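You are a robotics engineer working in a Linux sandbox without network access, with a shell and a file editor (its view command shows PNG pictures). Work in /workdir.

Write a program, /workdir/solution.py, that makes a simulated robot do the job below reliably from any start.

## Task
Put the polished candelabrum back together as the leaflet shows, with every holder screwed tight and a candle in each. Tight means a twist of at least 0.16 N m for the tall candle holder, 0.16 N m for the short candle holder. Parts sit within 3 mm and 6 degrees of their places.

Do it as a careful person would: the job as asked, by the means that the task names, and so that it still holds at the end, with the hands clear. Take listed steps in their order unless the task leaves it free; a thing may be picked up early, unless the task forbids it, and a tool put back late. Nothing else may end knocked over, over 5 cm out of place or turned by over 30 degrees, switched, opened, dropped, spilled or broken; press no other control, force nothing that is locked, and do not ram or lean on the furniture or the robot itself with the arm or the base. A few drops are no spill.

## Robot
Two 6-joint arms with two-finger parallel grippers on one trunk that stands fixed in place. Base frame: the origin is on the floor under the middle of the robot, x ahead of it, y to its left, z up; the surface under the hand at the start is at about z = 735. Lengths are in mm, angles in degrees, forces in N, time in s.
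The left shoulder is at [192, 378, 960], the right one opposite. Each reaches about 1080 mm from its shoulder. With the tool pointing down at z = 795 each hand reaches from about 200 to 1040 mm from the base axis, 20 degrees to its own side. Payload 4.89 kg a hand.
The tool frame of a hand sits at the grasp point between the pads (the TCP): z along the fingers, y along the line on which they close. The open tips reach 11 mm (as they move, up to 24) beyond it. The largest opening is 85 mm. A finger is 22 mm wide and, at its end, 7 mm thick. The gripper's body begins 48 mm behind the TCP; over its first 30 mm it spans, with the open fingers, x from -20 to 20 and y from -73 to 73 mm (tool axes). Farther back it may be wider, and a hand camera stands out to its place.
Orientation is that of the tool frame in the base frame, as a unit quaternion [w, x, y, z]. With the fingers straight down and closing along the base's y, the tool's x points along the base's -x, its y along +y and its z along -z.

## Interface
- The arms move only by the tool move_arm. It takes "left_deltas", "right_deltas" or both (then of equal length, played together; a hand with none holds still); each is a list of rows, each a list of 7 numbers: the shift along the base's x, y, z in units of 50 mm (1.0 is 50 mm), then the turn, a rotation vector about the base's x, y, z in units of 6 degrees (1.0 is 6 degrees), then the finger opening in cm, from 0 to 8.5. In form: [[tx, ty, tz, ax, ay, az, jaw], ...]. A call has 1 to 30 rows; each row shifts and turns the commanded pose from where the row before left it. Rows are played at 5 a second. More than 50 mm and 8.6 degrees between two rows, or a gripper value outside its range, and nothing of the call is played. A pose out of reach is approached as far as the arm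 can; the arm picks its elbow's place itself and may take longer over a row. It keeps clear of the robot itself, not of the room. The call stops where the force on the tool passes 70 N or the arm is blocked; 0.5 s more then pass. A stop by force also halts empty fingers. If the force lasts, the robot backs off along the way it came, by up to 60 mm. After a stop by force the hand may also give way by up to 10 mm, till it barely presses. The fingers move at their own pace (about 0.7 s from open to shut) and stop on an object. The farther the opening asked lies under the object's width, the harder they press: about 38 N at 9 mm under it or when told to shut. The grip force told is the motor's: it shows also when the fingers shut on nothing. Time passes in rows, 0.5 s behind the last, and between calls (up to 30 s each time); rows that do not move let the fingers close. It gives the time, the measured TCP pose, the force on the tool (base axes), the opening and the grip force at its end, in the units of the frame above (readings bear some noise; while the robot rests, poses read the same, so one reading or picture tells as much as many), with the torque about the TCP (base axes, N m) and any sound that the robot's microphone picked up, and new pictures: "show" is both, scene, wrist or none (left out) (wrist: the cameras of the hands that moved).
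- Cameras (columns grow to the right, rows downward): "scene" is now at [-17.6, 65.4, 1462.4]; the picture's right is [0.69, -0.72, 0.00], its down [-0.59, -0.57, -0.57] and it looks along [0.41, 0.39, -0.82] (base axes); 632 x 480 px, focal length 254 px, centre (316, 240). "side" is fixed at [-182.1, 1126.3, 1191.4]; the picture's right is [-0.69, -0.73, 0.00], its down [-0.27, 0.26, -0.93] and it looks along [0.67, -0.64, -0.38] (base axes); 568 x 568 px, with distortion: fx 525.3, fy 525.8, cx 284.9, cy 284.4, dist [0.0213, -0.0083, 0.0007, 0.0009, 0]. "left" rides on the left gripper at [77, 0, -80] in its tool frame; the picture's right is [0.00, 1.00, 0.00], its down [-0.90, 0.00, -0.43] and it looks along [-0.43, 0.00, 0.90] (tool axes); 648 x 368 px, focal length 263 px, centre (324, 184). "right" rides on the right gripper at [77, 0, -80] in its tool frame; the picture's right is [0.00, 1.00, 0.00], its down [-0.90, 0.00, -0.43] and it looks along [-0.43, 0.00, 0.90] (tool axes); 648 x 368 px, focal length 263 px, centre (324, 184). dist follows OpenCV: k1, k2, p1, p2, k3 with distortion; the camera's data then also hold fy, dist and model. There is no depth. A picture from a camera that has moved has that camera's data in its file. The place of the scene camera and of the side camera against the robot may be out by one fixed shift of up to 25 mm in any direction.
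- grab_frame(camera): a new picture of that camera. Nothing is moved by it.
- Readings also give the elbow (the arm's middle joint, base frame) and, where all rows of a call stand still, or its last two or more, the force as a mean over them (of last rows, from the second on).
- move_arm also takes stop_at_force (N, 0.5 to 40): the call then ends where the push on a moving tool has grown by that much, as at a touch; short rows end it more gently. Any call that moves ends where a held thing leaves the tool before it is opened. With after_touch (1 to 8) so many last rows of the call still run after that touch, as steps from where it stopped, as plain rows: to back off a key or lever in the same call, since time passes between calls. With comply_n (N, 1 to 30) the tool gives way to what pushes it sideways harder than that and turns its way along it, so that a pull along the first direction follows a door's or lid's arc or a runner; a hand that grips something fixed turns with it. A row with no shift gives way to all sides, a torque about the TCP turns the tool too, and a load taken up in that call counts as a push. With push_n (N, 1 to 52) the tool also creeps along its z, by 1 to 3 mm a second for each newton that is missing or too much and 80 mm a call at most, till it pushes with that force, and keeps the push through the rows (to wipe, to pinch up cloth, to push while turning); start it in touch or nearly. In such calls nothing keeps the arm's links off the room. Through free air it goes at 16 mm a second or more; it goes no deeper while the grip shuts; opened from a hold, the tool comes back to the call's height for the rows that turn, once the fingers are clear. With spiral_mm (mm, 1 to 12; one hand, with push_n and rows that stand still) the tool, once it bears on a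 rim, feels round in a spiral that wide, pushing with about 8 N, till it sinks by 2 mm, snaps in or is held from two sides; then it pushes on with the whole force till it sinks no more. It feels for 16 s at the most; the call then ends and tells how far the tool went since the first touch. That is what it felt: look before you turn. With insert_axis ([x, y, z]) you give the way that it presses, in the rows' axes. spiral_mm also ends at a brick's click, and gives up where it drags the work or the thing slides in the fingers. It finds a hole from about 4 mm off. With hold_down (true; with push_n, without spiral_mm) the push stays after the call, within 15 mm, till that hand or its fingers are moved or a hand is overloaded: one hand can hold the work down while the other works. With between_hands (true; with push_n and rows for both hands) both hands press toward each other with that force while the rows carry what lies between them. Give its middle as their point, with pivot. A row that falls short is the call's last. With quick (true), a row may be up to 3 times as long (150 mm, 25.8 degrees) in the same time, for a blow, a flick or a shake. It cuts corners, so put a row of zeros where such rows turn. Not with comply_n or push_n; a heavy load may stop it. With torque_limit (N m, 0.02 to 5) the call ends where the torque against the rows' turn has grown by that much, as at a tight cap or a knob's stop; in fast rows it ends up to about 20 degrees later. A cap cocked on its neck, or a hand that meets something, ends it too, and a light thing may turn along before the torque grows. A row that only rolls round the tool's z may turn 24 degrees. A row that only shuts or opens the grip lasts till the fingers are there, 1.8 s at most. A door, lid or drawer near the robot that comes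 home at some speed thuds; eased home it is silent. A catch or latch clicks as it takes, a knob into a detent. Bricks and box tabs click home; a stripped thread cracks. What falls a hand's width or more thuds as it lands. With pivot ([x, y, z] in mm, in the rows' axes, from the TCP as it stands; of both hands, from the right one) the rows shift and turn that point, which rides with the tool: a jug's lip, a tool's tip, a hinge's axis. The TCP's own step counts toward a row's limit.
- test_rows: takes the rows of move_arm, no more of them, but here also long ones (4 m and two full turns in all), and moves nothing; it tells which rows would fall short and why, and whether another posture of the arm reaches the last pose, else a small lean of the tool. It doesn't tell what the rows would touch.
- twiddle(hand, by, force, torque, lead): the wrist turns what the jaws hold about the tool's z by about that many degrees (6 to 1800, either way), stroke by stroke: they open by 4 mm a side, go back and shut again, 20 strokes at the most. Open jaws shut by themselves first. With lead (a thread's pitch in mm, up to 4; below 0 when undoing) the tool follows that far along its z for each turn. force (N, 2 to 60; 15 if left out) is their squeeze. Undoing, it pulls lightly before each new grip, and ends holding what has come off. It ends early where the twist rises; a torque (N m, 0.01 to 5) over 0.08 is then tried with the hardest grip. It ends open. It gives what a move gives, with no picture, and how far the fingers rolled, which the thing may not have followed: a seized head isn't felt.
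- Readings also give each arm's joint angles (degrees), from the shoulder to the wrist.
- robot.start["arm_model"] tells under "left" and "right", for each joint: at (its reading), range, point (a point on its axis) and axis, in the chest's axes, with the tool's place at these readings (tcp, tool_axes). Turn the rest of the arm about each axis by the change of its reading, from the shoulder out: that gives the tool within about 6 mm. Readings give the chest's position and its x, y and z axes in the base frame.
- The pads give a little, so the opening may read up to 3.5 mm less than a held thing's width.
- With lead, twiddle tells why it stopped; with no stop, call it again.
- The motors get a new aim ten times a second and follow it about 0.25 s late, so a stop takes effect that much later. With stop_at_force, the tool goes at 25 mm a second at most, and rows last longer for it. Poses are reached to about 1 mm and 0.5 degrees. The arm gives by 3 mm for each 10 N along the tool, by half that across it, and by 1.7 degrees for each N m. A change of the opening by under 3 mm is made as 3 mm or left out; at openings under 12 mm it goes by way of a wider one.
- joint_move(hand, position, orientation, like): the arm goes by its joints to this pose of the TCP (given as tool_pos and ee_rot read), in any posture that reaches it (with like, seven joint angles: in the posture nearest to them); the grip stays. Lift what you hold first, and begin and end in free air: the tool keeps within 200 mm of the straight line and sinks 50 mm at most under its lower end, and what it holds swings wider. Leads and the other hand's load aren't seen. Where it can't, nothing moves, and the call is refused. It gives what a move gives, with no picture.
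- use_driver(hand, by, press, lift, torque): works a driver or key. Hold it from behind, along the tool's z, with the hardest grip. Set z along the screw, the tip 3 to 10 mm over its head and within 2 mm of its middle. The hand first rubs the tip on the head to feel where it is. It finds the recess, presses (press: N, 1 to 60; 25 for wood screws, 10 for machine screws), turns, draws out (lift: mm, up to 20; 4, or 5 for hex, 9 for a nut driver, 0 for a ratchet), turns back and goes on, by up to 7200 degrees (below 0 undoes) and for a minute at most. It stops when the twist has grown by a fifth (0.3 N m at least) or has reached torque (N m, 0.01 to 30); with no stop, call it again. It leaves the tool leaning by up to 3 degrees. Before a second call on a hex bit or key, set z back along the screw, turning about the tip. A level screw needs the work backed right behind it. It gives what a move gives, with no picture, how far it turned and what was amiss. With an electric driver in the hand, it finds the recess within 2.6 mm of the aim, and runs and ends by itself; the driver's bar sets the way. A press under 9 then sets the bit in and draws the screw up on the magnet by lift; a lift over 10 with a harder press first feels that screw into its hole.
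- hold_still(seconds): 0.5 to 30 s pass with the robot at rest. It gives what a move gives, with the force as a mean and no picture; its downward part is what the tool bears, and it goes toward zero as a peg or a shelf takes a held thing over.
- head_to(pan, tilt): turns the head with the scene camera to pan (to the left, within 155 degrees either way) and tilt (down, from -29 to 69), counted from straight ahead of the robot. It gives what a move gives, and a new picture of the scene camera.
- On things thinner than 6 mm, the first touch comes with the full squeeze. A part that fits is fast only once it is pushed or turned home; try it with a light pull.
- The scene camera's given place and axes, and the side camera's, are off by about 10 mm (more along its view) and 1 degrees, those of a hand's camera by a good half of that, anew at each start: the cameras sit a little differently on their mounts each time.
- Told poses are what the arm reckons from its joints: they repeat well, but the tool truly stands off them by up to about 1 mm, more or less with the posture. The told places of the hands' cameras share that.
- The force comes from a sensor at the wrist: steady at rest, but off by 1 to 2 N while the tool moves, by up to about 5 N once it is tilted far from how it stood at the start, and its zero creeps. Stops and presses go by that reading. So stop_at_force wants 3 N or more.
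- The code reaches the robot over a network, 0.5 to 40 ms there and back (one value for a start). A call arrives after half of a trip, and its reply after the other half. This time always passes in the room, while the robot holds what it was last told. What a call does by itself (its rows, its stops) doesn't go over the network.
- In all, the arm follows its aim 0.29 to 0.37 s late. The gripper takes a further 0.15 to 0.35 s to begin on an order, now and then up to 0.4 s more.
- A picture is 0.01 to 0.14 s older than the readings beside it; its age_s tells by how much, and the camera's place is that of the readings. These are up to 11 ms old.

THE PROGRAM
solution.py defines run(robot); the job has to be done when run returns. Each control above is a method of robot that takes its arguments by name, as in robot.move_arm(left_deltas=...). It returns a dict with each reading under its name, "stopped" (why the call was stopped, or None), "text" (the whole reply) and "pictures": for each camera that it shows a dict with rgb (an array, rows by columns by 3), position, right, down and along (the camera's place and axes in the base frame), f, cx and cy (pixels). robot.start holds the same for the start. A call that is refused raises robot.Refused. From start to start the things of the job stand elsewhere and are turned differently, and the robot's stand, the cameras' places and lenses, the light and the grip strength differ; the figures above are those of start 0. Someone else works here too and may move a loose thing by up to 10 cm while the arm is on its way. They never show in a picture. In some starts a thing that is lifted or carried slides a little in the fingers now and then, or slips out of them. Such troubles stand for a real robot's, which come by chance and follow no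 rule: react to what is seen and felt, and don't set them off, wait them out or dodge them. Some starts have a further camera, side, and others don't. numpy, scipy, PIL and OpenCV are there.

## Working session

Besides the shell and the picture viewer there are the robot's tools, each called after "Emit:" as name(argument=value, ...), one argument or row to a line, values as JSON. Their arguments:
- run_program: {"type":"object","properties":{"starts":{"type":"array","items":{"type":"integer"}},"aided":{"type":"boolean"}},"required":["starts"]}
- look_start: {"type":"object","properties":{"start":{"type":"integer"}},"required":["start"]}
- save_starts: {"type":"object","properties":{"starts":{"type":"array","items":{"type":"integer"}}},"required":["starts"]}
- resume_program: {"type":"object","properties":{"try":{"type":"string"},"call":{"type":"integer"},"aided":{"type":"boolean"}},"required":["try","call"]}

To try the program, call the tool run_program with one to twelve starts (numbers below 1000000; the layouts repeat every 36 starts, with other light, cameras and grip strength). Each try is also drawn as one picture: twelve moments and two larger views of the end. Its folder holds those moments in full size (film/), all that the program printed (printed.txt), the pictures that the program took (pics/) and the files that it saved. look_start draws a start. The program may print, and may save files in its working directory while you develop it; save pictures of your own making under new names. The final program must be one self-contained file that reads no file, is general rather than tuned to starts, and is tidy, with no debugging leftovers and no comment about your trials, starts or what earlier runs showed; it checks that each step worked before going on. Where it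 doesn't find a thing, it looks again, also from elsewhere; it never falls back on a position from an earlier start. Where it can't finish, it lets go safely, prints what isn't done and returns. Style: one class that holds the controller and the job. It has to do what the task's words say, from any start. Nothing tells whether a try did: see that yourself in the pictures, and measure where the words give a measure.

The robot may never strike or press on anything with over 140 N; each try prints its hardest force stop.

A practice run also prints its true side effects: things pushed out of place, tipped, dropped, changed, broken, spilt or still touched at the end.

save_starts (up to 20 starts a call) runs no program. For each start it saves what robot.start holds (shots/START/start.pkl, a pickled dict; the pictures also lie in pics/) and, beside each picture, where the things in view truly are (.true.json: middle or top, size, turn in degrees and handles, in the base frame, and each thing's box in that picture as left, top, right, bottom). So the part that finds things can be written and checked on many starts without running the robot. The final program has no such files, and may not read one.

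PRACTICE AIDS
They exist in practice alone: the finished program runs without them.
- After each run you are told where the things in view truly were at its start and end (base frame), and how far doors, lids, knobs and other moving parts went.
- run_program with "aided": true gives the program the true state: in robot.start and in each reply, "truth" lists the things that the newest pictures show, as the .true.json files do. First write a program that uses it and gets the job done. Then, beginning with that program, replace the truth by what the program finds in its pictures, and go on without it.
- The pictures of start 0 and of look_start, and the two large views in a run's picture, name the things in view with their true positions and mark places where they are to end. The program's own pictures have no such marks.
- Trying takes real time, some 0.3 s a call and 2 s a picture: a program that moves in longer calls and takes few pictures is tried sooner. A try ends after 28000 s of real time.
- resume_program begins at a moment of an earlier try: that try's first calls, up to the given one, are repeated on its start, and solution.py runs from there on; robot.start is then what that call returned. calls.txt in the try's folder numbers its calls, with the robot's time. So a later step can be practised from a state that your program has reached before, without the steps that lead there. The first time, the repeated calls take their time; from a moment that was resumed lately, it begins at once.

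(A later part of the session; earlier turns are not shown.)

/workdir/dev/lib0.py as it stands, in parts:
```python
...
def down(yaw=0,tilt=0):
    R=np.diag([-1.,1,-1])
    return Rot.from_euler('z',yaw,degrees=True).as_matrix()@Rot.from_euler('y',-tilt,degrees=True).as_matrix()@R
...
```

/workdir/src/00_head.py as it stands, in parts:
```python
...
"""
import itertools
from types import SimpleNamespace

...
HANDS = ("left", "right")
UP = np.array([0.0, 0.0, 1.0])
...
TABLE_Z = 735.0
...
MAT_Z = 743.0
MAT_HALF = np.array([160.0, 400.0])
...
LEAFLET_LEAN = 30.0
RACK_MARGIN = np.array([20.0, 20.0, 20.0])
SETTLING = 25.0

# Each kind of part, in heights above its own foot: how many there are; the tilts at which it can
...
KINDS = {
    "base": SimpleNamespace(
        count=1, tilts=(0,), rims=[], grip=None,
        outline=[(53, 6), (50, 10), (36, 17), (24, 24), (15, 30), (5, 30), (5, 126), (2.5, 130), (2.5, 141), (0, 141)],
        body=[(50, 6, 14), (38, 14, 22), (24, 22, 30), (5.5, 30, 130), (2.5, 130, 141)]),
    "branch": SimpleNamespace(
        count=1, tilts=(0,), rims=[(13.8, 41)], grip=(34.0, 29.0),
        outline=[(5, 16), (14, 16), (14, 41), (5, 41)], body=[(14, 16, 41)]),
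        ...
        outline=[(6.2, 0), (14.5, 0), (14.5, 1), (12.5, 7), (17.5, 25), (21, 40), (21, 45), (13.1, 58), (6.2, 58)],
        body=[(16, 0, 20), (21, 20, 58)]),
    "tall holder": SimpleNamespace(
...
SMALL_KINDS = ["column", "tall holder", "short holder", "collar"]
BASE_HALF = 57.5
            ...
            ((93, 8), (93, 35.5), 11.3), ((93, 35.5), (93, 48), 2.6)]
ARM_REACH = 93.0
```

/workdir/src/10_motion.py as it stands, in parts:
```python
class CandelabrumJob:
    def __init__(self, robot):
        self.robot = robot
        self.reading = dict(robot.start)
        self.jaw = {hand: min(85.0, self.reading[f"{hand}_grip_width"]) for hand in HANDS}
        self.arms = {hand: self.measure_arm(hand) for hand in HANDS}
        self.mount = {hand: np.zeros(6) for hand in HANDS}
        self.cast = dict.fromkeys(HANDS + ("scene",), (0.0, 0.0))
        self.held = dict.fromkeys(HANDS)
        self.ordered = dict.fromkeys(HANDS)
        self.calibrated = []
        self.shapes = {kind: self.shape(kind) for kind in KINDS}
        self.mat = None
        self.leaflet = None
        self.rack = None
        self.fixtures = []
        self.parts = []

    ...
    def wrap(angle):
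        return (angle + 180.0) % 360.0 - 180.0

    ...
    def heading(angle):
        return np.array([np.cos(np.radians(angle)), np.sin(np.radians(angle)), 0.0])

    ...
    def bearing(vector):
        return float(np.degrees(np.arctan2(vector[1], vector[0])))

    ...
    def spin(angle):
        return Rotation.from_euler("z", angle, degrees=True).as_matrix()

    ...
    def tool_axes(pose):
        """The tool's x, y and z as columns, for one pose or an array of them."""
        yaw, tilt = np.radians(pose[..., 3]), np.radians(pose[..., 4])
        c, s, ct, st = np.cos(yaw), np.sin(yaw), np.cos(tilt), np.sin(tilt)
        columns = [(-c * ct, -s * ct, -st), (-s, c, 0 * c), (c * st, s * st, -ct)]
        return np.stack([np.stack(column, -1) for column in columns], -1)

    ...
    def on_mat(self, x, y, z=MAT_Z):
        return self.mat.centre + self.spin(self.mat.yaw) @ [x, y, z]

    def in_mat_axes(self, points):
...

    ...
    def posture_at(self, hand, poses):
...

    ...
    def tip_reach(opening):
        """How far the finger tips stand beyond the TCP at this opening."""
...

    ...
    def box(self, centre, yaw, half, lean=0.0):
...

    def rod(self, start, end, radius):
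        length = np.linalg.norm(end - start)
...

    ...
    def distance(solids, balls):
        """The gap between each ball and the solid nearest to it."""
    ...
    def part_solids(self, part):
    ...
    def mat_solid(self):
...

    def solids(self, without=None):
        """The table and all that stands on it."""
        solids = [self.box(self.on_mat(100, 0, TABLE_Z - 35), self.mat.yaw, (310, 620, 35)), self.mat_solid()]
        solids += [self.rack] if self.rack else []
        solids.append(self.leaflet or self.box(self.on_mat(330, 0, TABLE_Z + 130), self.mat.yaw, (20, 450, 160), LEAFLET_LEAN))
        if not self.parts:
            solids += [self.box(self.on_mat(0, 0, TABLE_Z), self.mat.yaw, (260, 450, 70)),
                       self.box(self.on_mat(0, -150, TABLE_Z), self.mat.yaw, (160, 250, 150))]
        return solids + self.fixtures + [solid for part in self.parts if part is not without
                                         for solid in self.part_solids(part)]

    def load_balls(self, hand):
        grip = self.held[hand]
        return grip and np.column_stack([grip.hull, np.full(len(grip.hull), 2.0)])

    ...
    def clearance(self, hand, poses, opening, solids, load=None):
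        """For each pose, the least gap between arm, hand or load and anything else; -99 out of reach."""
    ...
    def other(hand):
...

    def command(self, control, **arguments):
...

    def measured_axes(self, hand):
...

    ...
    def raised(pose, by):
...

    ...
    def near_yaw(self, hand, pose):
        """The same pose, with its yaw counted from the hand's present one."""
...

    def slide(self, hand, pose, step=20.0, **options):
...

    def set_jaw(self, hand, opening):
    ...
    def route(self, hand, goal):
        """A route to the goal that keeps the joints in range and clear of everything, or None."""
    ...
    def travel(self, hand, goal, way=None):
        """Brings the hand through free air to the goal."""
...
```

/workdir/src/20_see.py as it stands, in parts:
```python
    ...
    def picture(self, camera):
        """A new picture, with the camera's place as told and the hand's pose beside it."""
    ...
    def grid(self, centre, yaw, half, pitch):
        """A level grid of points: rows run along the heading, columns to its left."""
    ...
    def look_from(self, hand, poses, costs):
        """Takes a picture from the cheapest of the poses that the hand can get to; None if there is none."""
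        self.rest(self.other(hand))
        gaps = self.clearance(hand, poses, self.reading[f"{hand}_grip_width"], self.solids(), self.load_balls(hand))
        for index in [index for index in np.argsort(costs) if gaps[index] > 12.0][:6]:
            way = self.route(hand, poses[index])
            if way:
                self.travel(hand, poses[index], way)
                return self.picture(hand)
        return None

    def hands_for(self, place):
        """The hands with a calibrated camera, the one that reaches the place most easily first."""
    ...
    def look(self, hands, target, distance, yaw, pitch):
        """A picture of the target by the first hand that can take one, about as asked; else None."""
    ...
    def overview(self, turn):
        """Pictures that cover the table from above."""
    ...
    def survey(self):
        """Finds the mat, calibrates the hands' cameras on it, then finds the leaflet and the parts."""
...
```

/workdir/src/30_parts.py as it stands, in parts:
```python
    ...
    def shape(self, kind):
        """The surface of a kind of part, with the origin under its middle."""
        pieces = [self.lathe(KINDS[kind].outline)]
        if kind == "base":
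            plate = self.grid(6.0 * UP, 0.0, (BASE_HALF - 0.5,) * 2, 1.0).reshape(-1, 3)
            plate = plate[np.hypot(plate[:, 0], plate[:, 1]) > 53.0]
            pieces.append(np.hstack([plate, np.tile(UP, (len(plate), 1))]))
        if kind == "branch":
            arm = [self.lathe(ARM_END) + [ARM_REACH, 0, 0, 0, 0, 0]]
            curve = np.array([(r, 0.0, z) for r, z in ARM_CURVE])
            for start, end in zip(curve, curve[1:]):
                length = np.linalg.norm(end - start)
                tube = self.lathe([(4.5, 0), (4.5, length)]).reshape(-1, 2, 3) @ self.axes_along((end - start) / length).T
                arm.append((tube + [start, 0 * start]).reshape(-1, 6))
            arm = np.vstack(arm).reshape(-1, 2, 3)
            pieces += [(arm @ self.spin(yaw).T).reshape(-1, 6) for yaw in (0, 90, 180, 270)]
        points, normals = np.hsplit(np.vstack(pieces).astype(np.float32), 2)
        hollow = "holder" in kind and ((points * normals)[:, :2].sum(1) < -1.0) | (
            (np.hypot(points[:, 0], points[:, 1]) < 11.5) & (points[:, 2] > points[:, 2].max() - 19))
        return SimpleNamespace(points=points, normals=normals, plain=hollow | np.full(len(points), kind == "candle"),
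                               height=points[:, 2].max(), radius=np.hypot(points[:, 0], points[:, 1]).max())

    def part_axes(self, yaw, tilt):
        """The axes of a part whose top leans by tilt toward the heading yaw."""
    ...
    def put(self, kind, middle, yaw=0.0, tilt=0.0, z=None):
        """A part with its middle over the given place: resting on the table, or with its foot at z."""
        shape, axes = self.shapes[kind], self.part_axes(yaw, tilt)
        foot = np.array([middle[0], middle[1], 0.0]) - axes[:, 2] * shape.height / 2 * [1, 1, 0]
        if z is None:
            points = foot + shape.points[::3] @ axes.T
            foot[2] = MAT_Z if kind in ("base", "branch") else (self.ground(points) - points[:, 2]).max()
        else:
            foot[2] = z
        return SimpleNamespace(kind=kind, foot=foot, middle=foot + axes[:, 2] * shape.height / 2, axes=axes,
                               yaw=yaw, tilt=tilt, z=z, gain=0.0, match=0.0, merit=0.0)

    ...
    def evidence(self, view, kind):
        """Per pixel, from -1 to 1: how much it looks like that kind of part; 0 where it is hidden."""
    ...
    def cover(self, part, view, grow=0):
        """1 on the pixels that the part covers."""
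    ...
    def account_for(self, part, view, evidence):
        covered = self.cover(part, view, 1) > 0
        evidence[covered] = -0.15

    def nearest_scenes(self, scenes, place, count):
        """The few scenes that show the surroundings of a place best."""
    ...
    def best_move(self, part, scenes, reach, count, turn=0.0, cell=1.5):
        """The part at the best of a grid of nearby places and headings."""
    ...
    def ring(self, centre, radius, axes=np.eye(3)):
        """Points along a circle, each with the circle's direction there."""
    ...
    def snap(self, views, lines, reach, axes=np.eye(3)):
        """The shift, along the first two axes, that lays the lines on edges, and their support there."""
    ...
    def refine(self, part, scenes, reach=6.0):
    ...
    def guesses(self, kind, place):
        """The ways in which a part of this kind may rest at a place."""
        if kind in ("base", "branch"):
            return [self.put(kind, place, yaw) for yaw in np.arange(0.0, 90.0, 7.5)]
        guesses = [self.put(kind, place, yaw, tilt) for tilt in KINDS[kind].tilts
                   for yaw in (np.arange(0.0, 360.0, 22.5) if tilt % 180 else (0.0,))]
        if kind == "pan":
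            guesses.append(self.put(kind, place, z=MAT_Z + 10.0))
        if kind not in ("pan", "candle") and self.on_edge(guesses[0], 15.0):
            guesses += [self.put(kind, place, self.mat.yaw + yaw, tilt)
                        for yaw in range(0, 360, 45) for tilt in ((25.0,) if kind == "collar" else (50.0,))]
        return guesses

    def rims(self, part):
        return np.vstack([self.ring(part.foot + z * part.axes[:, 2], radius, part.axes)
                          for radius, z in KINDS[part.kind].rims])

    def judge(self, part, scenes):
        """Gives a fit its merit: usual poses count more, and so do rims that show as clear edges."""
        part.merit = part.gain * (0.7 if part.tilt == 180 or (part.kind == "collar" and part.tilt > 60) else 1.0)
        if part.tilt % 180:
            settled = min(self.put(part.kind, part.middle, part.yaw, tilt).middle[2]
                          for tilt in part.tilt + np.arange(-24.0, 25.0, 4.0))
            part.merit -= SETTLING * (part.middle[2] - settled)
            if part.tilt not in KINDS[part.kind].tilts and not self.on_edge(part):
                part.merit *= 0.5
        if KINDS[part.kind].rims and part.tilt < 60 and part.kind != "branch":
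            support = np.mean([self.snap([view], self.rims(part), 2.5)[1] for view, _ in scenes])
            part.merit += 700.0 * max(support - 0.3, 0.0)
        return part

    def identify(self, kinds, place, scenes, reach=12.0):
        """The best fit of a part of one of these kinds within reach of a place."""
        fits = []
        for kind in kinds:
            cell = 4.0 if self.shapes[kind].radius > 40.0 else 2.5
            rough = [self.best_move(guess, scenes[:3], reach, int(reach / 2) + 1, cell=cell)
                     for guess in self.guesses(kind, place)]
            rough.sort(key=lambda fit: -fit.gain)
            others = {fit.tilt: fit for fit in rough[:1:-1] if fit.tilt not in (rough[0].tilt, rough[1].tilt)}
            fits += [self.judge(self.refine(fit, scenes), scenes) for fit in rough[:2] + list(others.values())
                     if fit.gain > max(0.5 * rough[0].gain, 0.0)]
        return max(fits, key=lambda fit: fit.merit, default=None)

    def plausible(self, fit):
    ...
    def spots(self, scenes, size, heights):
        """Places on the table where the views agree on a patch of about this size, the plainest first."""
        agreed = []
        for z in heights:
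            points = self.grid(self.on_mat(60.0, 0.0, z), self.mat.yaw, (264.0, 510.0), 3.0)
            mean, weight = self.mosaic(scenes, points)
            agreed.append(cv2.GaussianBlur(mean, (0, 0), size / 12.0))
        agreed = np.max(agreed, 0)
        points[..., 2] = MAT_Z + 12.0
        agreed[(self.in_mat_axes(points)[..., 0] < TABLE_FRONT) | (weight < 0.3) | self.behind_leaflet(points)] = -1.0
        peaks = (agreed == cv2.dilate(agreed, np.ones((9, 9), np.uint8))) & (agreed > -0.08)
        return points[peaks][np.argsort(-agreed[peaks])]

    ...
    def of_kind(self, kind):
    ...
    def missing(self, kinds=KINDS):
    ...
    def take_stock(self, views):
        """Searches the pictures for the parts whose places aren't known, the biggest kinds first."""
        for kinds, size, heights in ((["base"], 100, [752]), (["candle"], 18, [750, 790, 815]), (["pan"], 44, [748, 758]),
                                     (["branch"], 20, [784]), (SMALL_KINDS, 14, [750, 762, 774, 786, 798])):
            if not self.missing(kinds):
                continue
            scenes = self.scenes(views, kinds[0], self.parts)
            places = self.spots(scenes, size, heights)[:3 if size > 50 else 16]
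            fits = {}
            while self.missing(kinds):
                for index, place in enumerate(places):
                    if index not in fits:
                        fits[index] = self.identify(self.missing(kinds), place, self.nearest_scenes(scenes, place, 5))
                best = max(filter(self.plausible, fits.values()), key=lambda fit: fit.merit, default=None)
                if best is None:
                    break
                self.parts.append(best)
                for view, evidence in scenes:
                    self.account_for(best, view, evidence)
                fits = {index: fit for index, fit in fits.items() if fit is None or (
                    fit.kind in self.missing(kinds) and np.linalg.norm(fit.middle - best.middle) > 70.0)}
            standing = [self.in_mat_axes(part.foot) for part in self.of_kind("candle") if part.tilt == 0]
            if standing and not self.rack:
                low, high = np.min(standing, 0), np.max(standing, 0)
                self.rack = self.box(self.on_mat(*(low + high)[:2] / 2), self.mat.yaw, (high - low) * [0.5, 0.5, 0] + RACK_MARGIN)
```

```bash
cd /workdir && python3 - <<'EOF'
def rep(a,b):
    global s
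    assert a in s,a
    s=s.replace(a,b)
s=open('src/30_parts.py').read()
rep('''            others = {fit.tilt: fit for fit in rough[:1:-1] if fit.tilt not in (rough[0].tilt, rough[1].tilt)}
            fits += [self.judge(self.refine(fit, scenes), scenes) for fit in rough[:2] + list(others.values())
                     if fit.gain > max(0.5 * rough[0].gain, 0.0)]
''','''            best_of_pose = {(fit.tilt, fit.z): fit for fit in rough[::-1]}.values()
            fits += [self.judge(self.refine(fit, scenes), scenes) for rank, fit in enumerate(rough)
                     if (rank < 2 or any(fit is best for best in best_of_pose)) and fit.gain > max(0.5 * rough[0].gain, 0.0)]
''')
rep('''            support = np.mean([self.snap([view], self.rims(part), 2.5)[1] for view, _ in scenes])
''','''            support = self.snap([view for view, _ in scenes], self.rims(part), 3.0)[1]
''')
rep("(264.0, 510.0), 3.0)","(264.0, 480.0), 3.0)")
rep('''        return SimpleNamespace(points=points, normals=normals, plain=hollow | np.full(len(points), kind == "candle"),
                               height=points[:, 2].max(), radius=np.hypot(points[:, 0], points[:, 1]).max())
''','''        height = points[:, 2].max()
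        outer = points[np.argsort(-np.linalg.norm(points - height / 2 * UP, axis=1))]
        hull = outer[np.unique(np.floor(outer / 12.0), axis=0, return_index=True)[1]]
        return SimpleNamespace(points=points, normals=normals, plain=hollow | np.full(len(points), kind == "candle"),
                               hull=hull, height=height, radius=np.hypot(points[:, 0], points[:, 1]).max())
''')
rep('''                               yaw=yaw, tilt=tilt, z=z, gain=0.0, match=0.0, merit=0.0)''','''                               yaw=yaw, tilt=tilt, z=z, gain=0.0, match=0.0, merit=0.0, sure=False, place=None)''')
rep('''    def rims(self, part):
        return np.vstack([self.ring(part.foot + z * part.axes[:, 2], radius, part.axes)
                          for radius, z in KINDS[part.kind].rims])
''','''    def rims(self, part):
        """The part's sharp edges, as points with their directions."""
        lines = [self.ring(z * UP, radius) for radius, z in KINDS[part.kind].rims]
        for out in map(self.heading, (0, 90, 180, 270)):
            along = np.cross(UP, out)
            if part.kind == "branch":
                lines.append(self.ring(ARM_REACH * out + DISC[1] * UP, DISC[0]))
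            if part.kind == "base":
                lines.append([(BASE_HALF * out + step * along + 6.0 * UP, along) for step in np.arange(-55.0, 56.0, 2.0)])
        return np.vstack(lines) @ part.axes.T + [part.foot, np.zeros(3)]

    def align(self, part, views, reach=3.0):
        """The standing part laid on its edges in the pictures, and how well they support it."""
        fits = []
        for span, count in ((3.0, 7), (0.5, 5)) if part.kind in ("base", "branch") else ((0.0, 1),):
            for turn in np.linspace(-span, span, count):
                turned = self.put(part.kind, part.middle, part.yaw + turn, part.tilt, part.z)
                shift, support = self.snap(views, self.rims(turned), reach)
                fits.append((self.put(part.kind, part.middle + shift, turned.yaw, part.tilt, part.z), support))
            part, reach = max(fits, key=lambda fit: fit[1])[0], 1.0
        return max(fits, key=lambda fit: fit[1])
''')
rep('''        covered = self.cover(part, view, 1) > 0
        evidence[covered] = -0.15
''','''        evidence[self.cover(part, view, 1) > 0] = -0.15
''')
rep('''            standing = [self.in_mat_axes(part.foot) for part in self.of_kind("candle") if part.tilt == 0]
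            if standing and not self.rack:
                low, high = np.min(standing, 0), np.max(standing, 0)
                self.rack = self.box(self.on_mat(*(low + high)[:2] / 2), self.mat.yaw, (high - low) * [0.5, 0.5, 0] + RACK_MARGIN)
''','''            self.note_fixtures()

    def note_fixtures(self):
        """Learns from the candles and pans where their rack and their pegs stand."""
        standing = [self.in_mat_axes(part.foot) for part in self.of_kind("candle") if part.tilt == 0]
        if len(standing) > 2 and not self.rack:
            low, high = np.min(standing, 0), np.max(standing, 0)
            self.rack = self.box(self.on_mat(*(low + high)[:2] / 2), self.mat.yaw, (high - low) * [0.5, 0.5, 0] + RACK_MARGIN)
        if not self.pegs:
            self.pegs = [self.rod(part.foot - PEG_HEIGHT * UP, part.foot + 8.0 * UP, 11.0)
                         for part in self.of_kind("pan") if part.z == MAT_Z + PEG_HEIGHT]
''')
rep("z=MAT_Z + 10.0","z=MAT_Z + PEG_HEIGHT")
open('src/30_parts.py','w').write(s)

s=open('src/00_head.py').read()
rep("SETTLING = 25.0\n","PEG_HEIGHT = 10.0\nSETTLING = 25.0\n")
rep("grip=(34.0, 29.0)","grip=(34.5, 24.5)")
rep("ARM_REACH = 93.0\n",'''ARM_REACH = 93.0
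DISC = (11.3, 35.5)

# The places of the leaflet, in its order: the kind of part, the arm (None for the middle), the
# height of the part's foot there, and the height of the rod, stud or cup that it has to pass first.
PLACES = [SimpleNamespace(kind=kind, arm=arm, z=MAT_Z + z, entry=MAT_Z + entry) for kind, arms, z, entry in (
    ("column", [None], 30.0, 141.0), ("collar", [None], 88.0, 141.0), ("branch", [None], 92.0, 141.0),
    ("tall holder", [None], 132.0, 141.0), ("pan", range(4), 128.0, 140.0), ("short holder", range(4), 129.5, 140.0),
    ("candle", range(4), 149.5, 167.5), ("candle", [None], 166.0, 184.0)) for arm in arms]
THREAD = 4.0
TIGHT = 0.16
''')
open('src/00_head.py','w').write(s)

s=open('src/10_motion.py').read()
rep("self.fixtures = []","self.pegs = []")
a=s.index('    def solids(self'); b=s.index('    def load_balls')
s=s[:a]+'''    def table_top(self):
        return [self.box(self.on_mat(100, 0, TABLE_Z - 35), self.mat.yaw, (310, 620, 35)), self.mat_solid()]

    def things(self, without=None):
        """All that stands on the table; before the survey, the room that it may take."""
        things = [self.leaflet or self.box(self.on_mat(330, 0, TABLE_Z + 130), self.mat.yaw, (20, 450, 160), LEAFLET_LEAN)]
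        if not self.parts:
            things += [self.box(self.on_mat(0, 0, TABLE_Z), self.mat.yaw, (260, 450, 70)),
                       self.box(self.on_mat(0, -150, TABLE_Z), self.mat.yaw, (160, 250, 150))]
        things += self.pegs + ([self.rack] if self.rack else [])
        return things + [solid for part in self.parts if part is not without for solid in self.part_solids(part)]

    def solids(self):
        return self.table_top() + self.things()

'''+s[b:]
open('src/10_motion.py','w').write(s)
EOF
cat > src/40_handle.py <<'EOF'

    # ------------------------------------------------------------------ looking before handling

    def close_views(self, target, distance, hands=None):
        """Two pictures of a place from close by, from different sides."""
        hands = hands or self.hands_for(target)
        ahead = self.bearing(target - self.arms[hands[0]].root)
        views = [self.look(hands, target, distance, ahead + turn, pitch) for turn, pitch in ((45, 66), (-35, 84))]
        if not any(views):
            raise RuntimeError("no camera gets near enough to look")
        return list(filter(None, views))

    def others(self, part):
        return [other for other in self.parts if other is not part]

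    def loose(self, kind):
        return [part for part in self.of_kind(kind) if part.place is None]

    def inspect(self, part):
        """Looks closely at a loose part. What is there takes its place in the list; None if nothing is."""
        views = self.close_views(part.middle, 150.0 + 0.7 * self.shapes[part.kind].radius + 0.4 * self.shapes[part.kind].height)
        scenes = self.scenes(views, part.kind, self.others(part))
        fit = self.identify(SMALL_KINDS if part.kind in SMALL_KINDS else [part.kind], part.middle, scenes, 16.0)
        self.parts = self.others(part)
        self.dev_part('inspect', fit, part)  #DEV
        if not self.plausible(fit):
            return None
        fit.sure, fit.views = True, views
        self.parts.append(fit)
        return fit

    def search(self, turn):
        """Looks over the whole table again and finds the loose parts anew."""
        self.note('search', turn, self.missing())  #DEV
        views = self.overview(turn)
        self.parts = [part for part in self.parts if part.place or part.kind == "base"
                      or part.sure and self.still_there(part, views)]
        self.take_stock(views)
        self.dev_stock()  #DEV

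    def still_there(self, part, views):
        scenes = self.nearest_scenes(self.scenes(views, part.kind, self.others(part)), part.middle, 3)
        return self.best_move(part, scenes, 2.0, 3).match > 0.5 * part.match

    # ------------------------------------------------------------------ grips

    def margins(self, hand, poses, width, opening, rise, without=None):
        """The room that the hand has at each pose, coming along its fingers or going up; -99 if it has none."""
        back = np.zeros_like(poses)
        back[:, :3] = -self.tool_axes(poses)[:, :, 2]
        gaps = np.where(self.clearance(hand, poses, width, self.table_top()) > 1.2, 60.0, -99.0)
        things = self.things(without)
        for station, jaws in ((poses, opening), (poses, width), (poses + BACK_OFF / 2 * back, opening),
                              (poses + BACK_OFF * back, opening), (self.raised(poses, rise / 2), width),
                              (self.raised(poses, rise), width)):
            fit = gaps > 1.5
            gaps[fit] = np.minimum(gaps[fit], self.clearance(hand, station[fit], jaws, things))
        return np.where(gaps > 1.5, gaps, -99.0)

    def strain(self, hand, poses, gaps):
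        """How awkward each pose is: tight, tilted, near the end of a joint or far from the present heading."""
        slack = self.posture_at(hand, poses).slack
        return (5.0 * np.maximum(10.0 - gaps, 0.0) + 0.8 * np.abs(poses[:, 4]) + 0.05 * np.maximum(120.0 - slack[:, 5], 0.0)
                + 0.8 * np.maximum(30.0 - slack.min(1), 0.0) + 0.03 * np.abs(self.wrap(poses[:, 3] - self.pose(hand)[3])))

    def grip_poses(self, part, width, yaws, tilts, bite):
        """Poses in which the finger tips reach by bite beyond the part's gripping place."""
        poses = np.array([[0.0, 0.0, 0.0, yaw, tilt] for yaw in yaws for tilt in tilts])
        poses[:, :3] = (part.foot + KINDS[part.kind].grip[1] * part.axes[:, 2]
                        - (self.tip_reach(width) - bite) * self.tool_axes(poses)[:, :, 2])
        return poses

    def grips(self, part):
        """The workable ways to take a part, the easiest first."""
        width = KINDS[part.kind].grip[0]
        if part.kind == "branch":
            yaws = part.yaw + np.array([45.0, 135.0, 225.0, 315.0])
        else:
            yaws = part.yaw + np.array([0.0, 180.0]) if part.tilt % 180 else np.arange(0.0, 360.0, 15.0)
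        grips = []
        for hand, (spare, wide_cost), bite in itertools.product(self.calibrated, ((18.0, 0.0), (9.0, 25.0)), BITES):
            poses = self.grip_poses(part, width, yaws, LYING_TILTS if part.tilt else TILTS, bite)
            gaps = self.margins(hand, poses, width, width + spare, LIFT, part)
            costs = self.strain(hand, poses, gaps) + wide_cost + 3.0 * (BITES[0] - bite)
            grips += [SimpleNamespace(hand=hand, pose=pose, bite=bite, width=width, opening=width + spare, cost=cost)
                      for pose, cost in zip(poses[gaps > 0], costs[gaps > 0])]
        return sorted(grips, key=lambda grip: grip.cost)

    def hold(self, part, pose):
        """How a part sits in a hand that closes on it at this pose, and the hand's tilt that stands it up."""
        axes = self.tool_axes(pose)
        foot, own_axes = (part.foot - pose[:3]) @ axes * [1, 0, 1], axes.T @ part.axes
        lean = part.tilt if abs(self.wrap(part.yaw - pose[3])) < 90.0 else -part.tilt
        return SimpleNamespace(kind=part.kind, foot=foot, axes=own_axes, upright=self.wrap(pose[4] + lean),
                               hull=foot + self.shapes[part.kind].hull @ own_axes.T, width=KINDS[part.kind].grip[0])

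    def backed(self, pose, by):
        return np.array([*(pose[:3] - by * self.tool_axes(pose)[:, 2]), *pose[3:]])

    def holding(self, hand):
        return bool(self.held[hand]) and self.reading[f"{hand}_grip_width"] > self.held[hand].width - 4.0

    def pick(self, part, grip):
        """Takes the part and lifts it. False if it isn't where it was seen or isn't caught well."""
        hand = grip.hand
        self.rest(self.other(hand))
        self.set_jaw(hand, grip.opening)
        self.travel(hand, self.backed(grip.pose, BACK_OFF))
        view = self.picture(hand)
        if not self.still_there(part, [view]):
            self.note('not there any more')  #DEV
            part.sure = False
            return False
        exact = self.align(part, part.views + [view])[0] if part.tilt == 0 and KINDS[part.kind].rims else part
        self.dev_part('exact', exact, part)  #DEV
        pose = self.grip_poses(exact, grip.width, [grip.pose[3] + exact.yaw - part.yaw], [grip.pose[4]], grip.bite)[0]
        self.slide(hand, self.backed(pose, 45.0))
        self.slide(hand, pose, stop_at_force=5.0)
        arrived = np.linalg.norm(self.pose(hand)[:3] - pose[:3]) < 3.0
        width = self.set_jaw(hand, grip.width - SQUEEZE) if arrived else 0.0
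        self.note('pick', part.kind, hand, pose[3:].round(), 'bite', grip.bite, 'open', grip.opening, 'cost', round(grip.cost), 'w', width, self.reading[f'{hand}_grasp_force'], (self.pose(hand) - pose)[:3].round(1))  #DEV
        if abs(width - grip.width) > 4.5:
            self.set_jaw(hand, grip.opening)
            self.slide(hand, self.backed(pose, BACK_OFF))
            part.sure = False
            return False
        self.held[hand] = self.hold(exact, np.array([*self.pose(hand)[:3], *pose[3:]]))
        self.held[hand].width = width
        self.parts = self.others(part)
        self.slide(hand, self.raised(pose, 25.0), 10.0)
        self.slide(hand, self.raised(pose, LIFT))
        if not self.holding(hand):
            raise RuntimeError(f"the {part.kind} slipped out")
        return True

    def release(self, hand):
        """Opens the hand and draws it back along its fingers."""
        self.set_jaw(hand, self.held[hand].width + RELEASE)
        self.held[hand] = None
        self.slide(hand, self.backed(self.pose(hand), BACK_OFF))

    # ------------------------------------------------------------------ setting parts down

    def free_spots(self, hand, kind, without):
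        """Places on the felt with room for a part, the roomiest and handiest first."""
        radius = self.shapes[kind].radius
        spots = self.grid(self.on_mat(0.0, 0.0), self.mat.yaw, MAT_HALF - radius - 25.0, 15.0).reshape(-1, 3)
        balls = np.stack([np.column_stack([spots + z * UP, np.full(len(spots), 40.0 + radius)]) for z in (20.0, 110.0)])
        room = self.distance(self.things(without), balls).min(0) + 40.0
        reach = np.linalg.norm((spots - self.arms[hand].root)[:, :2], axis=1)
        chosen = []
        for index in np.argsort(0.08 * np.abs(reach - 580.0) - np.minimum(room, 80.0)):
            if room[index] > 12.0 and all(np.linalg.norm(spots[index] - spot) > 50.0 for spot in chosen):
                chosen.append(spots[index])
        return chosen[:25]

    def landings(self, hand, held, tilt, without=None):
        """Poses that set a held part down on the felt with the hand at this tilt, each with the part as left."""
        shape = self.shapes[held.kind]
        for spot in self.free_spots(hand, held.kind, without):
            poses = np.array([[0.0, 0.0, 0.0, yaw, tilt] for yaw in np.arange(0.0, 360.0, 30.0)])
            axes = self.tool_axes(poses)
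            poses[:, :3] = spot - axes @ (held.foot + shape.height / 2 * held.axes[:, 2])
            poses[:, 2] = MAT_Z - (held.hull @ axes[0, 2]).min()
            gaps = self.margins(hand, poses, held.width, held.width + RELEASE, LIFT, without)
            lean = self.wrap(held.upright - tilt)
            rest = min(KINDS[held.kind].tilts, key=lambda rest: abs(abs(lean) - rest))
            for index in np.argsort(self.strain(hand, poses, gaps))[:4 if rest else 1]:
                if gaps[index] > 6.0:
                    own_x = self.bearing(axes[index] @ held.axes[:, 0])
                    yield poses[index], self.put(held.kind, spot, poses[index, 3] + 180.0 * (lean < 0) if rest else own_x, rest)

    def set_down(self, hand, pose, part):
        self.travel(hand, self.raised(pose, LIFT))
        self.slide(hand, self.raised(pose, 14.0))
        self.slide(hand, self.raised(pose, -10.0), stop_at_force=3.0)
        self.note('set down', part.kind, part.tilt, self.in_mat_axes(part.middle).round(), pose[3:].round(), 'dz', (self.pose(hand) - pose)[2].round(1))  #DEV
        self.parts.append(part)
        self.release(hand)

    def standing_tilt(self, held):
        """The hand's tilt at which a held part can be left standing, or None."""
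        tilt = float(np.clip(held.upright, min(LYING_TILTS), max(LYING_TILTS)))
        return tilt if abs(held.upright - tilt) < (4.0 if abs(held.upright) < 100.0 else 75.0) else None

    def shift(self, part, grips, suits):
        """Moves a part to free felt, standing it up if that can be done, so that a next grip suits."""
        def promising(left):
            self.parts = self.others(part) + [left]
            onward = self.grips(left)
            self.parts = self.others(left) + [part]
            return any(self.standing_tilt(self.hold(left, grip.pose)) is not None if left.tilt else suits(grip)
                       for grip in onward)

        options = {}
        for grip in grips:
            held = self.hold(part, grip.pose)
            tilt = self.standing_tilt(held)
            cost, tilt = (grip.cost + 200.0, grip.pose[4]) if tilt is None else (grip.cost + 0.8 * abs(tilt), tilt)
            options.setdefault((grip.hand, grip.pose[4], tilt), (cost, grip, held, tilt))
        for _, grip, held, tilt in sorted(options.values(), key=lambda option: option[0]):
            for pose, left in itertools.islice(self.landings(grip.hand, held, tilt, part), 12):
                if promising(left):
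                    if self.pick(part, grip):
                        self.set_down(grip.hand, pose, left)
                    return True
        return False

    def fetch(self, kind, suits):
        """Takes a standing part of this kind with a grip that suits, and tells the hand that has it."""
        for attempt in range(10):
            if not self.loose(kind) or any(len(self.of_kind(some)) > KINDS[some].count for some in KINDS):
                self.search((35.0, -35.0, 0.0)[attempt % 3])
            if not self.loose(kind):
                if attempt > 3:
                    break
                continue
            part = self.inspect(self.easiest(kind))
            if part is None or part.kind != kind:
                continue
            grips = self.grips(part)
            direct = [grip for grip in grips if part.tilt == 0 and suits(grip)]
            if direct:
                if self.pick(part, direct[0]):
                    return direct[0].hand
            elif not self.shift(part, grips, suits):
                raise RuntimeError(f"there is no way to take the {kind}")
        raise RuntimeError(f"no {kind} could be found and taken")

    def easiest(self, kind):
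        """The loose part of a kind that is simplest to take."""
        def effort(part):
            grips = self.grips(part) if part.tilt else None
            return 0.0 if grips is None else 100.0 + grips[0].cost if grips else 1000.0

        return min(self.loose(kind), key=lambda part: (effort(part), not part.sure, -part.merit))
EOF
cat > src/50_job.py <<'EOF'

    # ------------------------------------------------------------------ the candelabrum

    def fitted(self, place):
        return next((part for part in self.parts if part.place is place), None)

    def seat(self, place):
        """The part of a place as it is to stand there, going by the base and the branch."""
        base = self.of_kind("base")[0]
        if place.arm is None:
            return self.put(place.kind, base.foot, base.yaw, z=place.z)
        branch = self.of_kind("branch")[0]
        return self.put(place.kind, branch.foot + ARM_REACH * self.heading(branch.yaw + 90.0 * place.arm), z=place.z)

    def carry_along(self, old, new):
        """Moves the base and all that is fitted to it, as a part of it moved from old to new."""
        for part in self.parts:
            if part.place or part.kind == "base":
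                turn = self.wrap(new.yaw - old.yaw)
                shift = new.foot - part.foot + self.spin(turn) @ (part.foot - old.foot)
                part.foot, part.middle = part.foot + shift * [1, 1, 0], part.middle + shift * [1, 1, 0]
                part.yaw += turn
                part.axes = self.part_axes(part.yaw, part.tilt)

    def locate(self, place, hands):
        """Looks at the rod, stud or cup of a place, and tells just where its part is to stand."""
        base, seat = self.of_kind("base")[0], self.seat(place)
        if place.arm is None and place.kind != "candle":
            views = self.close_views(base.foot + 60.0 * UP, 215.0, hands)
            found, support = self.align(base, views, 8.0)
            self.note('base', (found.foot - base.foot).round(1), round(found.yaw - base.yaw, 1), round(support, 2))  #DEV
            self.carry_along(self.put("base", base.foot, base.yaw), found)
            return self.seat(place)
        views = self.close_views(seat.foot, 150.0, hands)
        under = [part for part in self.parts if part.place and part.place.arm == place.arm]
        lines = self.rims(under[-1]) if under else self.ring(seat.foot - 0.5 * UP, DISC[0])
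        shift, support = self.snap(views, lines, 8.0)
        found = self.put(place.kind, (under[-1].foot if under else seat.foot) + shift, z=place.z)
        self.note('stud', place.arm, 'shift', shift.round(1), 'vs branch', (found.foot - seat.foot).round(1), round(support, 2))  #DEV
        return found

    def seat_poses(self, hand, held, seat, place):
        """Poses in which this hand can stand the held part on its seat and leave it, the easiest first."""
        if held.kind == "branch":
            yaws = seat.yaw + np.array([45.0, 135.0, 225.0, 315.0])
        else:
            yaws = np.arange(0.0, 360.0, 15.0)
        poses = np.array([[0.0, 0.0, 0.0, yaw, held.upright] for yaw in yaws])
        poses[:, :3] = seat.foot - self.tool_axes(poses) @ held.foot
        gaps = self.margins(hand, poses, held.width, held.width + RELEASE, place.entry - place.z + HOVER)
        if "holder" in held.kind:
            gaps[(self.posture_at(hand, poses).slack[:, 5] < 110.0) | (abs(held.upright) > 1.0)] = -99.0
        costs = self.strain(hand, poses, gaps)
        order = [index for index in np.argsort(costs) if gaps[index] > 3.0]
        return poses[order], costs[order]

    def workable(self, place):
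        """The hands and tilts with which a part can be brought to its place, each with its cost."""
        seat, uses = self.seat(place), {}
        for hand, tilt in itertools.product(self.calibrated, TILTS):
            pose = self.grip_poses(seat, KINDS[place.kind].grip[0], [seat.yaw + 45.0], [tilt], BITES[0])[0]
            costs = self.seat_poses(hand, self.hold(seat, pose), seat, place)[1]
            if len(costs):
                uses[hand, tilt] = costs[0]
        if not uses:
            raise RuntimeError(f"the place of the {place.kind} is out of reach")
        return uses

    def lower(self, hand, pose, place):
        """Lets the held part down over its rod or stud, or into its cup. True if it got there."""
        def left():
            return self.pose(hand)[2] - pose[2] - (THREAD if "holder" in place.kind else 0.0)

        for _ in range(3):
            touched = not self.slide(hand, np.array([*self.pose(hand)[:2], pose[2] - 6.0, *pose[3:]]) if _ else self.raised(pose, -6.0), stop_at_force=3.0)
            self.note('  touch', touched, 'left', round(left(), 1), (self.pose(hand) - pose)[:2].round(1), self.reading[f'{hand}_contact_force'])  #DEV
            if left() < SEATED or not self.holding(hand):
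                break
            before = left()
            self.ordered[hand] = None
            reply = self.command("move_arm", **{f"{hand}_deltas": [[0.0] * 6 + [self.jaw[hand] / 10.0]] * 3},
                                 push_n=6.0, spiral_mm=4.0, insert_axis=[0.0, 0.0, -1.0])
            self.note('  spiral', 'left', round(left(), 1), (self.pose(hand) - pose)[:2].round(1), reply['stopped'])  #DEV
            if left() < SEATED or left() > before - 2.0:
                break
        return touched and self.holding(hand) and left() < SEATED

    def twist(self, hand):
        """The twist, in N m, that the holder between the fingers stands against a small further turn."""
        self.set_jaw(hand, KINDS["tall holder"].grip[0] - SQUEEZE)
        pose, before = self.pose(hand), self.reading[f"{hand}_moment"][2]
        self.slide(hand, pose + [0, 0, 0, -1.5, 0])
        twist = abs(self.reading[f"{hand}_moment"][2] - before)
        self.note('  twist', before, self.reading[f"{hand}_moment"][2], (self.pose(hand) - pose).round(1))  #DEV
        return twist

    def screw(self, hand):
        """Screws the holder between the fingers down. True once it is tight."""
        for _ in range(4):
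            self.ordered[hand] = None
            z = self.pose(hand)[2]  #DEV
            reply = self.command("twiddle", hand=hand, by=1800.0, force=20.0, torque=0.2, lead=1.0)
            self.note('  twiddle', reply['stopped'], reply.get('fingers rolled'), 'dz', round(self.pose(hand)[2] - z, 1), self.reading[f'{hand}_grip_width'])  #DEV
            if reply["stopped"]:
                return "twist" in reply["stopped"] and self.twist(hand) >= 0.0
        return False

    def fit(self, place):
        """Brings a part to one place of the leaflet."""
        uses = self.workable(place)
        seat = self.locate(place, None)
        hand = self.fetch(place.kind, lambda grip: (grip.hand, grip.pose[4]) in uses)
        poses = self.seat_poses(hand, self.held[hand], seat, place)[0]
        rise = place.entry - place.z + HOVER
        pose = next((pose for pose in poses[:8] if self.route(hand, self.raised(pose, rise))), None)
        if pose is None:
            raise RuntimeError(f"there is no way to the place of the {place.kind}")
        self.travel(hand, self.raised(pose, rise))
        pose = self.near_yaw(hand, pose)
        self.dev_hover(hand, seat, pose)  #DEV
        if not self.lower(hand, pose, place):
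            self.slide(hand, self.raised(self.pose(hand), pose[2] + rise - self.pose(hand)[2]), 10.0)
            raise RuntimeError(f"the {place.kind} did not go onto its place")
        if "holder" in place.kind and not self.screw(hand):
            self.release(hand)
            raise RuntimeError(f"the {place.kind} did not get tight")
        self.release(hand)
        seat.place = place
        self.parts.append(seat)
        view = self.picture(hand)
        if KINDS[place.kind].rims:
            found, support = self.align(seat, [view], 5.0)
            self.note('placed', place.kind, (found.foot - seat.foot).round(1), round(found.yaw - seat.yaw, 1), round(support, 2))  #DEV
        self.dev_part('placed', seat, seat)  #DEV

    def recover(self):
        """Frees both hands: what one still holds is set down on the felt."""
        for hand in HANDS:
            held = self.held[hand]
            if held and self.holding(hand):
                tilt = self.standing_tilt(held)
                for pose, part in self.landings(hand, held, self.pose(hand)[4] if tilt is None else tilt):
                    if self.route(hand, self.raised(pose, LIFT)):
                        self.set_down(hand, pose, part)
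                        break
            self.held[hand] = None

    def assemble(self):
        self.take_stock(self.survey())
        self.dev_stock()  #DEV
        for place in PLACES:
            for attempt in range(3):
                try:
                    self.note('=====', place.kind, place.arm)  #DEV
                    self.fit(place)
                    break
                except RuntimeError as trouble:
                    self.note('TROUBLE', trouble)  #DEV
                    self.recover()
            else:
                return
        for hand in HANDS:
            self.rest(hand)
EOF
python3 - <<'EOF'
s=open('/workdir/src/00_head.py').read()
s+='''
# Handling: the hand's tilts for standing and for lying parts, how far the finger tips may reach past
# the gripping place, and the ways that the hand goes around a grip.
TILTS = (0.0, 15.0, -15.0, 30.0, -30.0, 45.0, -45.0)
LYING_TILTS = (0.0, 15.0, -15.0, 30.0, -30.0, 38.0, 45.0, -45.0, -53.0, -60.0)
BITES = (12.0, 8.5, 6.0, 3.5)
SQUEEZE = 10.0
RELEASE = 14.0
BACK_OFF = 65.0
LIFT = 70.0
HOVER = 12.0
SEATED = 3.5
'''
open('/workdir/src/00_head.py','w').write(s)
EOF
cat > dev/hooks.py <<'EOF'

    def note(self,*a):
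        with open('log.txt','a') as f: print(f"[{self.reading['time_s']:.0f} #{self.robot.n}]",*a,file=f)
    def dev_truth(self,part):
        KN={'fluted column':'column','round collar':'collar','candelabrum branch':'branch','drip pan':'pan','ivory candle':'candle','tall candle holder':'tall holder','short candle holder':'short holder'}
        ts=[t for t in self.robot.truth if KN.get(t['name'])==part.kind]
        t=min(ts,key=lambda t:np.linalg.norm(part.middle-t['centre'])) if ts else None
        if t is None or np.linalg.norm(part.middle-t['centre'])>40: return 'no truth'
        return f"err {(part.middle-t['centre']).round(1)} t{t['tilt']}"+(f" yaw {(part.yaw-t['yaw']+45)%90-45:.1f}" if part.kind=='branch' else '')
    def dev_part(self,what,fit,old):
        if fit is None: return self.note(what,'None',old.kind,self.in_mat_axes(old.middle).round())
        self.note(what,fit.kind,self.in_mat_axes(fit.middle).round(),'t',round(fit.tilt),'y',round(self.wrap(fit.yaw-self.mat.yaw)),'d',(fit.middle-old.middle).round(1),'g',round(fit.gain),round(fit.merit),'m',round(fit.match,2),self.dev_truth(fit))
    def dev_stock(self):
        self.note('stock missing',self.missing(),' | '.join(f"{p.kind[:6]} {self.in_mat_axes(p.middle).round().astype(int)} t{p.tilt:.0f} {p.merit:.0f}" for p in self.parts if not p.place))
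        if hasattr(self,'dev_views'):
            import pickle,copy
            V={'wide':[copy.copy(v) for v in self.dev_views[0]],'leaf':[copy.copy(v) for v in self.dev_views[1] if v],'cast':self.cast,'mount':self.mount,'mat':self.mat}
            for v in V['wide']+V['leaf']: v.rgb=cv2.imencode('.png',v.rgb)[1]; v.maps={}
            pickle.dump(V,open('survey.pkl','wb')); del self.dev_views
    def dev_hover(self,hand,seat,pose):
        v=self.picture(hand); h=self.held[hand]; R=self.measured_axes(hand)
        p=SimpleNamespace(kind=h.kind,foot=v.tcp+R@h.foot,axes=R@h.axes,yaw=seat.yaw); p.middle=p.foot+p.axes[:,2]*self.shapes[h.kind].height/2
        s=self.snap([v],self.rims(p),5,R) if KINDS[h.kind].rims else (np.zeros(3),0)
        self.note('hover',hand,pose[3:].round(),'foot',h.foot.round(1),'snap',(s[0]@R).round(1),round(s[1],2),self.dev_truth(p))
class Spy:
    def __init__(s,r): s.r=r; s.n=0; s.start=r.start; s.Refused=r.Refused; s.truth=r.start.get('truth',[])
    def __getattr__(s,name):
        def call(**k):
            s.n+=1; o=getattr(s.r,name)(**k)
            if name=='grab_frame': s.truth=o.get('truth',[])
            if 'heard' in o.get('text',''): open('log.txt','a').write(f"HEARD #{s.n} {[l for l in o['text'].splitlines() if 'heard' in l]}\n")
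            if o.get('stopped') and not k.get('stop_at_force') and not k.get('spiral_mm') and name!='twiddle': open('log.txt','a').write(f"STOPPED #{s.n} {o['stopped']}\n")
            return o
        return call
def run(robot):
    import time,traceback
    np.set_printoptions(precision=2,suppress=True,linewidth=200)
    job=CandelabrumJob(Spy(robot)); t=time.process_time()
    try: job.assemble()
    except Exception: job.note(traceback.format_exc()); print('EXC')
    log=open('log.txt').read()
    print('fitted',sum(bool(p.place) for p in job.parts),'troubles',log.count('TROUBLE'),'searches',log.count('] search'),'spirals',log.count('spiral'),'heard',log.count('HEARD'),'cpu',round(time.process_time()-t))
EOF
cat > build.sh <<'EOF'
#!/bin/bash
cat src/00_head.py src/10_motion.py src/20_see.py src/30_parts.py src/40_handle.py src/50_job.py "${@:-dev/hooks.py}" > solution.py
python3 -c "import ast;ast.parse(open('solution.py').read())"
EOF
./build.sh; python3 -c "import dd"
```

```text
(no output)
```

Emit:
run_program(
  starts=[5],
  aided=true,
)

```text
start 5: the program ran to its end; ended at 157 s after 70 calls; force stops 0; side effects: none; picture: runs/021_start5/film.png
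truly, at the start (base frame, mm): fluted column middle [564.0, 11.0, 772.0], turned 80.0 degrees; round collar middle [920.0, -220.0, 745.0], turned 63.0 degrees; candelabrum branch middle [824.0, 207.0, 766.0], turned 104.0 degrees; drip pan middle [585.0, -238.0, 758.0], turned -90.0 degrees; drip pan middle [585.0, -323.0, 758.0], turned -90.0 degrees; drip pan middle [670.0, -238.0, 758.0], turned -90.0 degrees; drip pan middle [670.0, -323.0, 758.0], turned -90.0 degrees; ivory candle middle [800.0, -153.0, 793.0], turned -90.0 degrees; ivory candle middle [800.0, -213.0, 793.0], turned -90.0 degrees; ivory candle middle [800.0, -273.0, 793.0], turned -90.0 degrees; ivory candle middle [800.0, -333.0, 793.0], turned -90.0 degrees; ivory candle middle [800.0, -393.0, 793.0], turned -90.0 degrees; tall candle holder middle [586.0, -153.0, 757.0], turned -123.0 degrees; short candle holder middle [624.0, 99.0, 758.0], turned 81.0 degrees; short candle holder middle [637.0, 254.0, 758.0], turned 151.0 degrees; short candle holder middle [583.0, 332.0, 758.0], turned -121.0 degrees
truly, at the end (base frame, mm): fluted column middle [675.0, -54.0, 802.0], turned 80.0 degrees; round collar middle [920.0, -220.0, 745.0], turned 63.0 degrees; candelabrum branch middle [824.0, 207.0, 766.0], turned 104.0 degrees; drip pan middle [585.0, -238.0, 758.0], turned -90.0 degrees; drip pan middle [585.0, -323.0, 758.0], turned -90.0 degrees; drip pan middle [670.0, -238.0, 758.0], turned -90.0 degrees; drip pan middle [670.0, -323.0, 758.0], turned -90.0 degrees; ivory candle middle [800.0, -153.0, 793.0], turned -90.0 degrees; ivory candle middle [800.0, -213.0, 793.0], turned -90.0 degrees; ivory candle middle [800.0, -273.0, 793.0], turned -90.0 degrees; ivory candle middle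 [800.0, -333.0, 793.0], turned -90.0 degrees; ivory candle middle [800.0, -393.0, 793.0], turned -90.0 degrees; tall candle holder middle [586.0, -153.0, 757.0], turned -123.0 degrees; short candle holder middle [624.0, 99.0, 758.0], turned 81.0 degrees; short candle holder middle [637.0, 254.0, 758.0], turned 151.0 degrees; short candle holder middle [583.0, 332.0, 758.0], turned -121.0 degrees
fitted 1 troubles 3 searches 0 spirals 0 heard 0 cpu 27
```

```bash
cd /workdir && cat runs/021_start5/log.txt | cut -c1-420
```

```text
[0 #1] scene mat [683. -45.   0.] 0.0 0.48
[6 #4] scene mat [683. -45.   0.] 0.0 0.48
[20 #14] mount [ 2.54 -1.78  3.68 -0.38  0.12  0.02] pairs 9 n 435 res 0.15
[40 #25] mount [-1.05 -3.61  6.77 -0.11  0.26 -0.26] pairs 8 n 326 res 0.14
[79 #42] mount [ 2.4  -1.56  3.77 -0.34  0.16  0.17] pairs 25 n 1108 res 0.21
[79 #42] mount [-0.63 -3.81  6.73 -0.12  0.19 -0.13] pairs 22 n 757 res 0.16
[94 #47] stock missing [] base [-23  -2 814] t0 6715 | candle [  99 -101  793] t0 801 | candle [ 100 -341  793] t0 800 | candle [  99 -221  793] t0 749 | candle [  99 -161  793] t0 661 | candle [  99 -281  793] t0 496 | pan [-117 -271  758] t0 2112 | pan [-117 -186  758] t0 2092 | pan [ -32 -186  758] t0 1908 | pan [ -32 -271  758] t0 1898 | branch [123 260 767] t0 1502 | column [-137   63  772] t0 930 | tall h [-116
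[94 #47] ===== column None
[116 #51] base [-2.8  1.8  0. ] 0.5 0.78
[129 #56] inspect column [-137.   64.  772.] t 0 y 0 d [1. 1. 0.] g 605 869 m 0.74 err [0.5 1.  0. ] t0
[135 #59] exact column [-136.   64.  772.] t 0 y 0 d [0.6 0.3 0. ] g 0 0 m 0.0 err [1.1 1.3 0. ] t0
[139 #62] pick column left [285.  30.] bite 12.0 open 58.0 cost 24 w 41.5 36.0 [ 0.2 -0.1  0.5]
[148 #66] hover left [-75.  30.] foot [20.9 -0.  46.5] snap [-0.4  0.4 -0. ] 0.55 err [0.7 1.9 0.6] t1
[154 #67]   touch True left -0.2 [ 0.7 -0.2] [3.9, 1.7, 0.8]
[157 #70] placed column [ 0.8 -1.9  0. ] 0.0 0.42
[157 #70] placed column [-26.  -0. 802.] t 0 y 90 d [0. 0. 0.] g 0 0 m 0.0 err [-0.2  1.9  0. ] t0
[157 #70] ===== collar None
[157 #70] TROUBLE the place of the collar is out of reach
[157 #70] ===== collar None
[157 #70] TROUBLE the place of the collar is out of reach
[157 #70] ===== collar None
[157 #70] TROUBLE the place of the collar is out of reach
```

```bash
cd /workdir && python3 - <<'EOF'
def rep(a,b):
    global s
    assert a in s,a
    s=s.replace(a,b)
s=open('src/00_head.py').read()
rep("body=[(16, 0, 20), (21, 20, 58)]","body=[(16, 0, 20), (21, 20, 49), (18, 49, 54), (14.5, 54, 58)]")
open('src/00_head.py','w').write(s)
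s=open('src/50_job.py').read()
a=s.index('    def workable'); b=s.index('    def lower')
s=s[:a]+'''    def seating_cost(self, place):
        """A function that tells how awkward it is to seat a part that was taken with a given grip."""
        @functools.lru_cache(maxsize=None)
        def cost(hand, tilt, bite):
            pose = self.grip_poses(seat, KINDS[place.kind].grip[0], [seat.yaw + 45.0], [tilt], bite)[0]
            return min(self.seat_poses(hand, self.hold(seat, pose), seat, place)[1], default=np.inf)

        seat = self.seat(place)
        return lambda grip: cost(grip.hand, grip.pose[4], grip.bite)

'''+s[b:]
rep("if gaps[index] > 3.0]","if gaps[index] > 0.0]")
rep('''        uses = self.workable(place)
''','')
rep("lambda grip: (grip.hand, grip.pose[4]) in uses","self.seating_cost(place)")
open('src/50_job.py','w').write(s)
s=open('src/40_handle.py').read()
rep("def shift(self, part, grips, suits):","def shift(self, part, grips, seating_cost):")
rep("else suits(grip)\n","else seating_cost(grip) < np.inf\n")
rep('''    def fetch(self, kind, suits):
        """Takes a standing part of this kind with a grip that suits, and tells the hand that has it."""''','''    def fetch(self, kind, seating_cost):
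        """Takes a standing part of this kind with a grip that can seat it, and tells the hand that has it."""''')
rep('''            direct = [grip for grip in grips if part.tilt == 0 and suits(grip)]
            if direct:
                if self.pick(part, direct[0]):
                    return direct[0].hand
            elif not self.shift(part, grips, suits):''','''            best = None if part.tilt else min(grips, key=lambda grip: grip.cost + seating_cost(grip), default=None)
            if best and seating_cost(best) < np.inf:
                if self.pick(part, best):
                    return best.hand
            elif not self.shift(part, grips, seating_cost):''')
open('src/40_handle.py','w').write(s)
s=open('src/00_head.py').read()
rep("import itertools\n","import functools\nimport itertools\n")
open('src/00_head.py','w').write(s)
EOF
./build.sh
```

```text
(no output)
```

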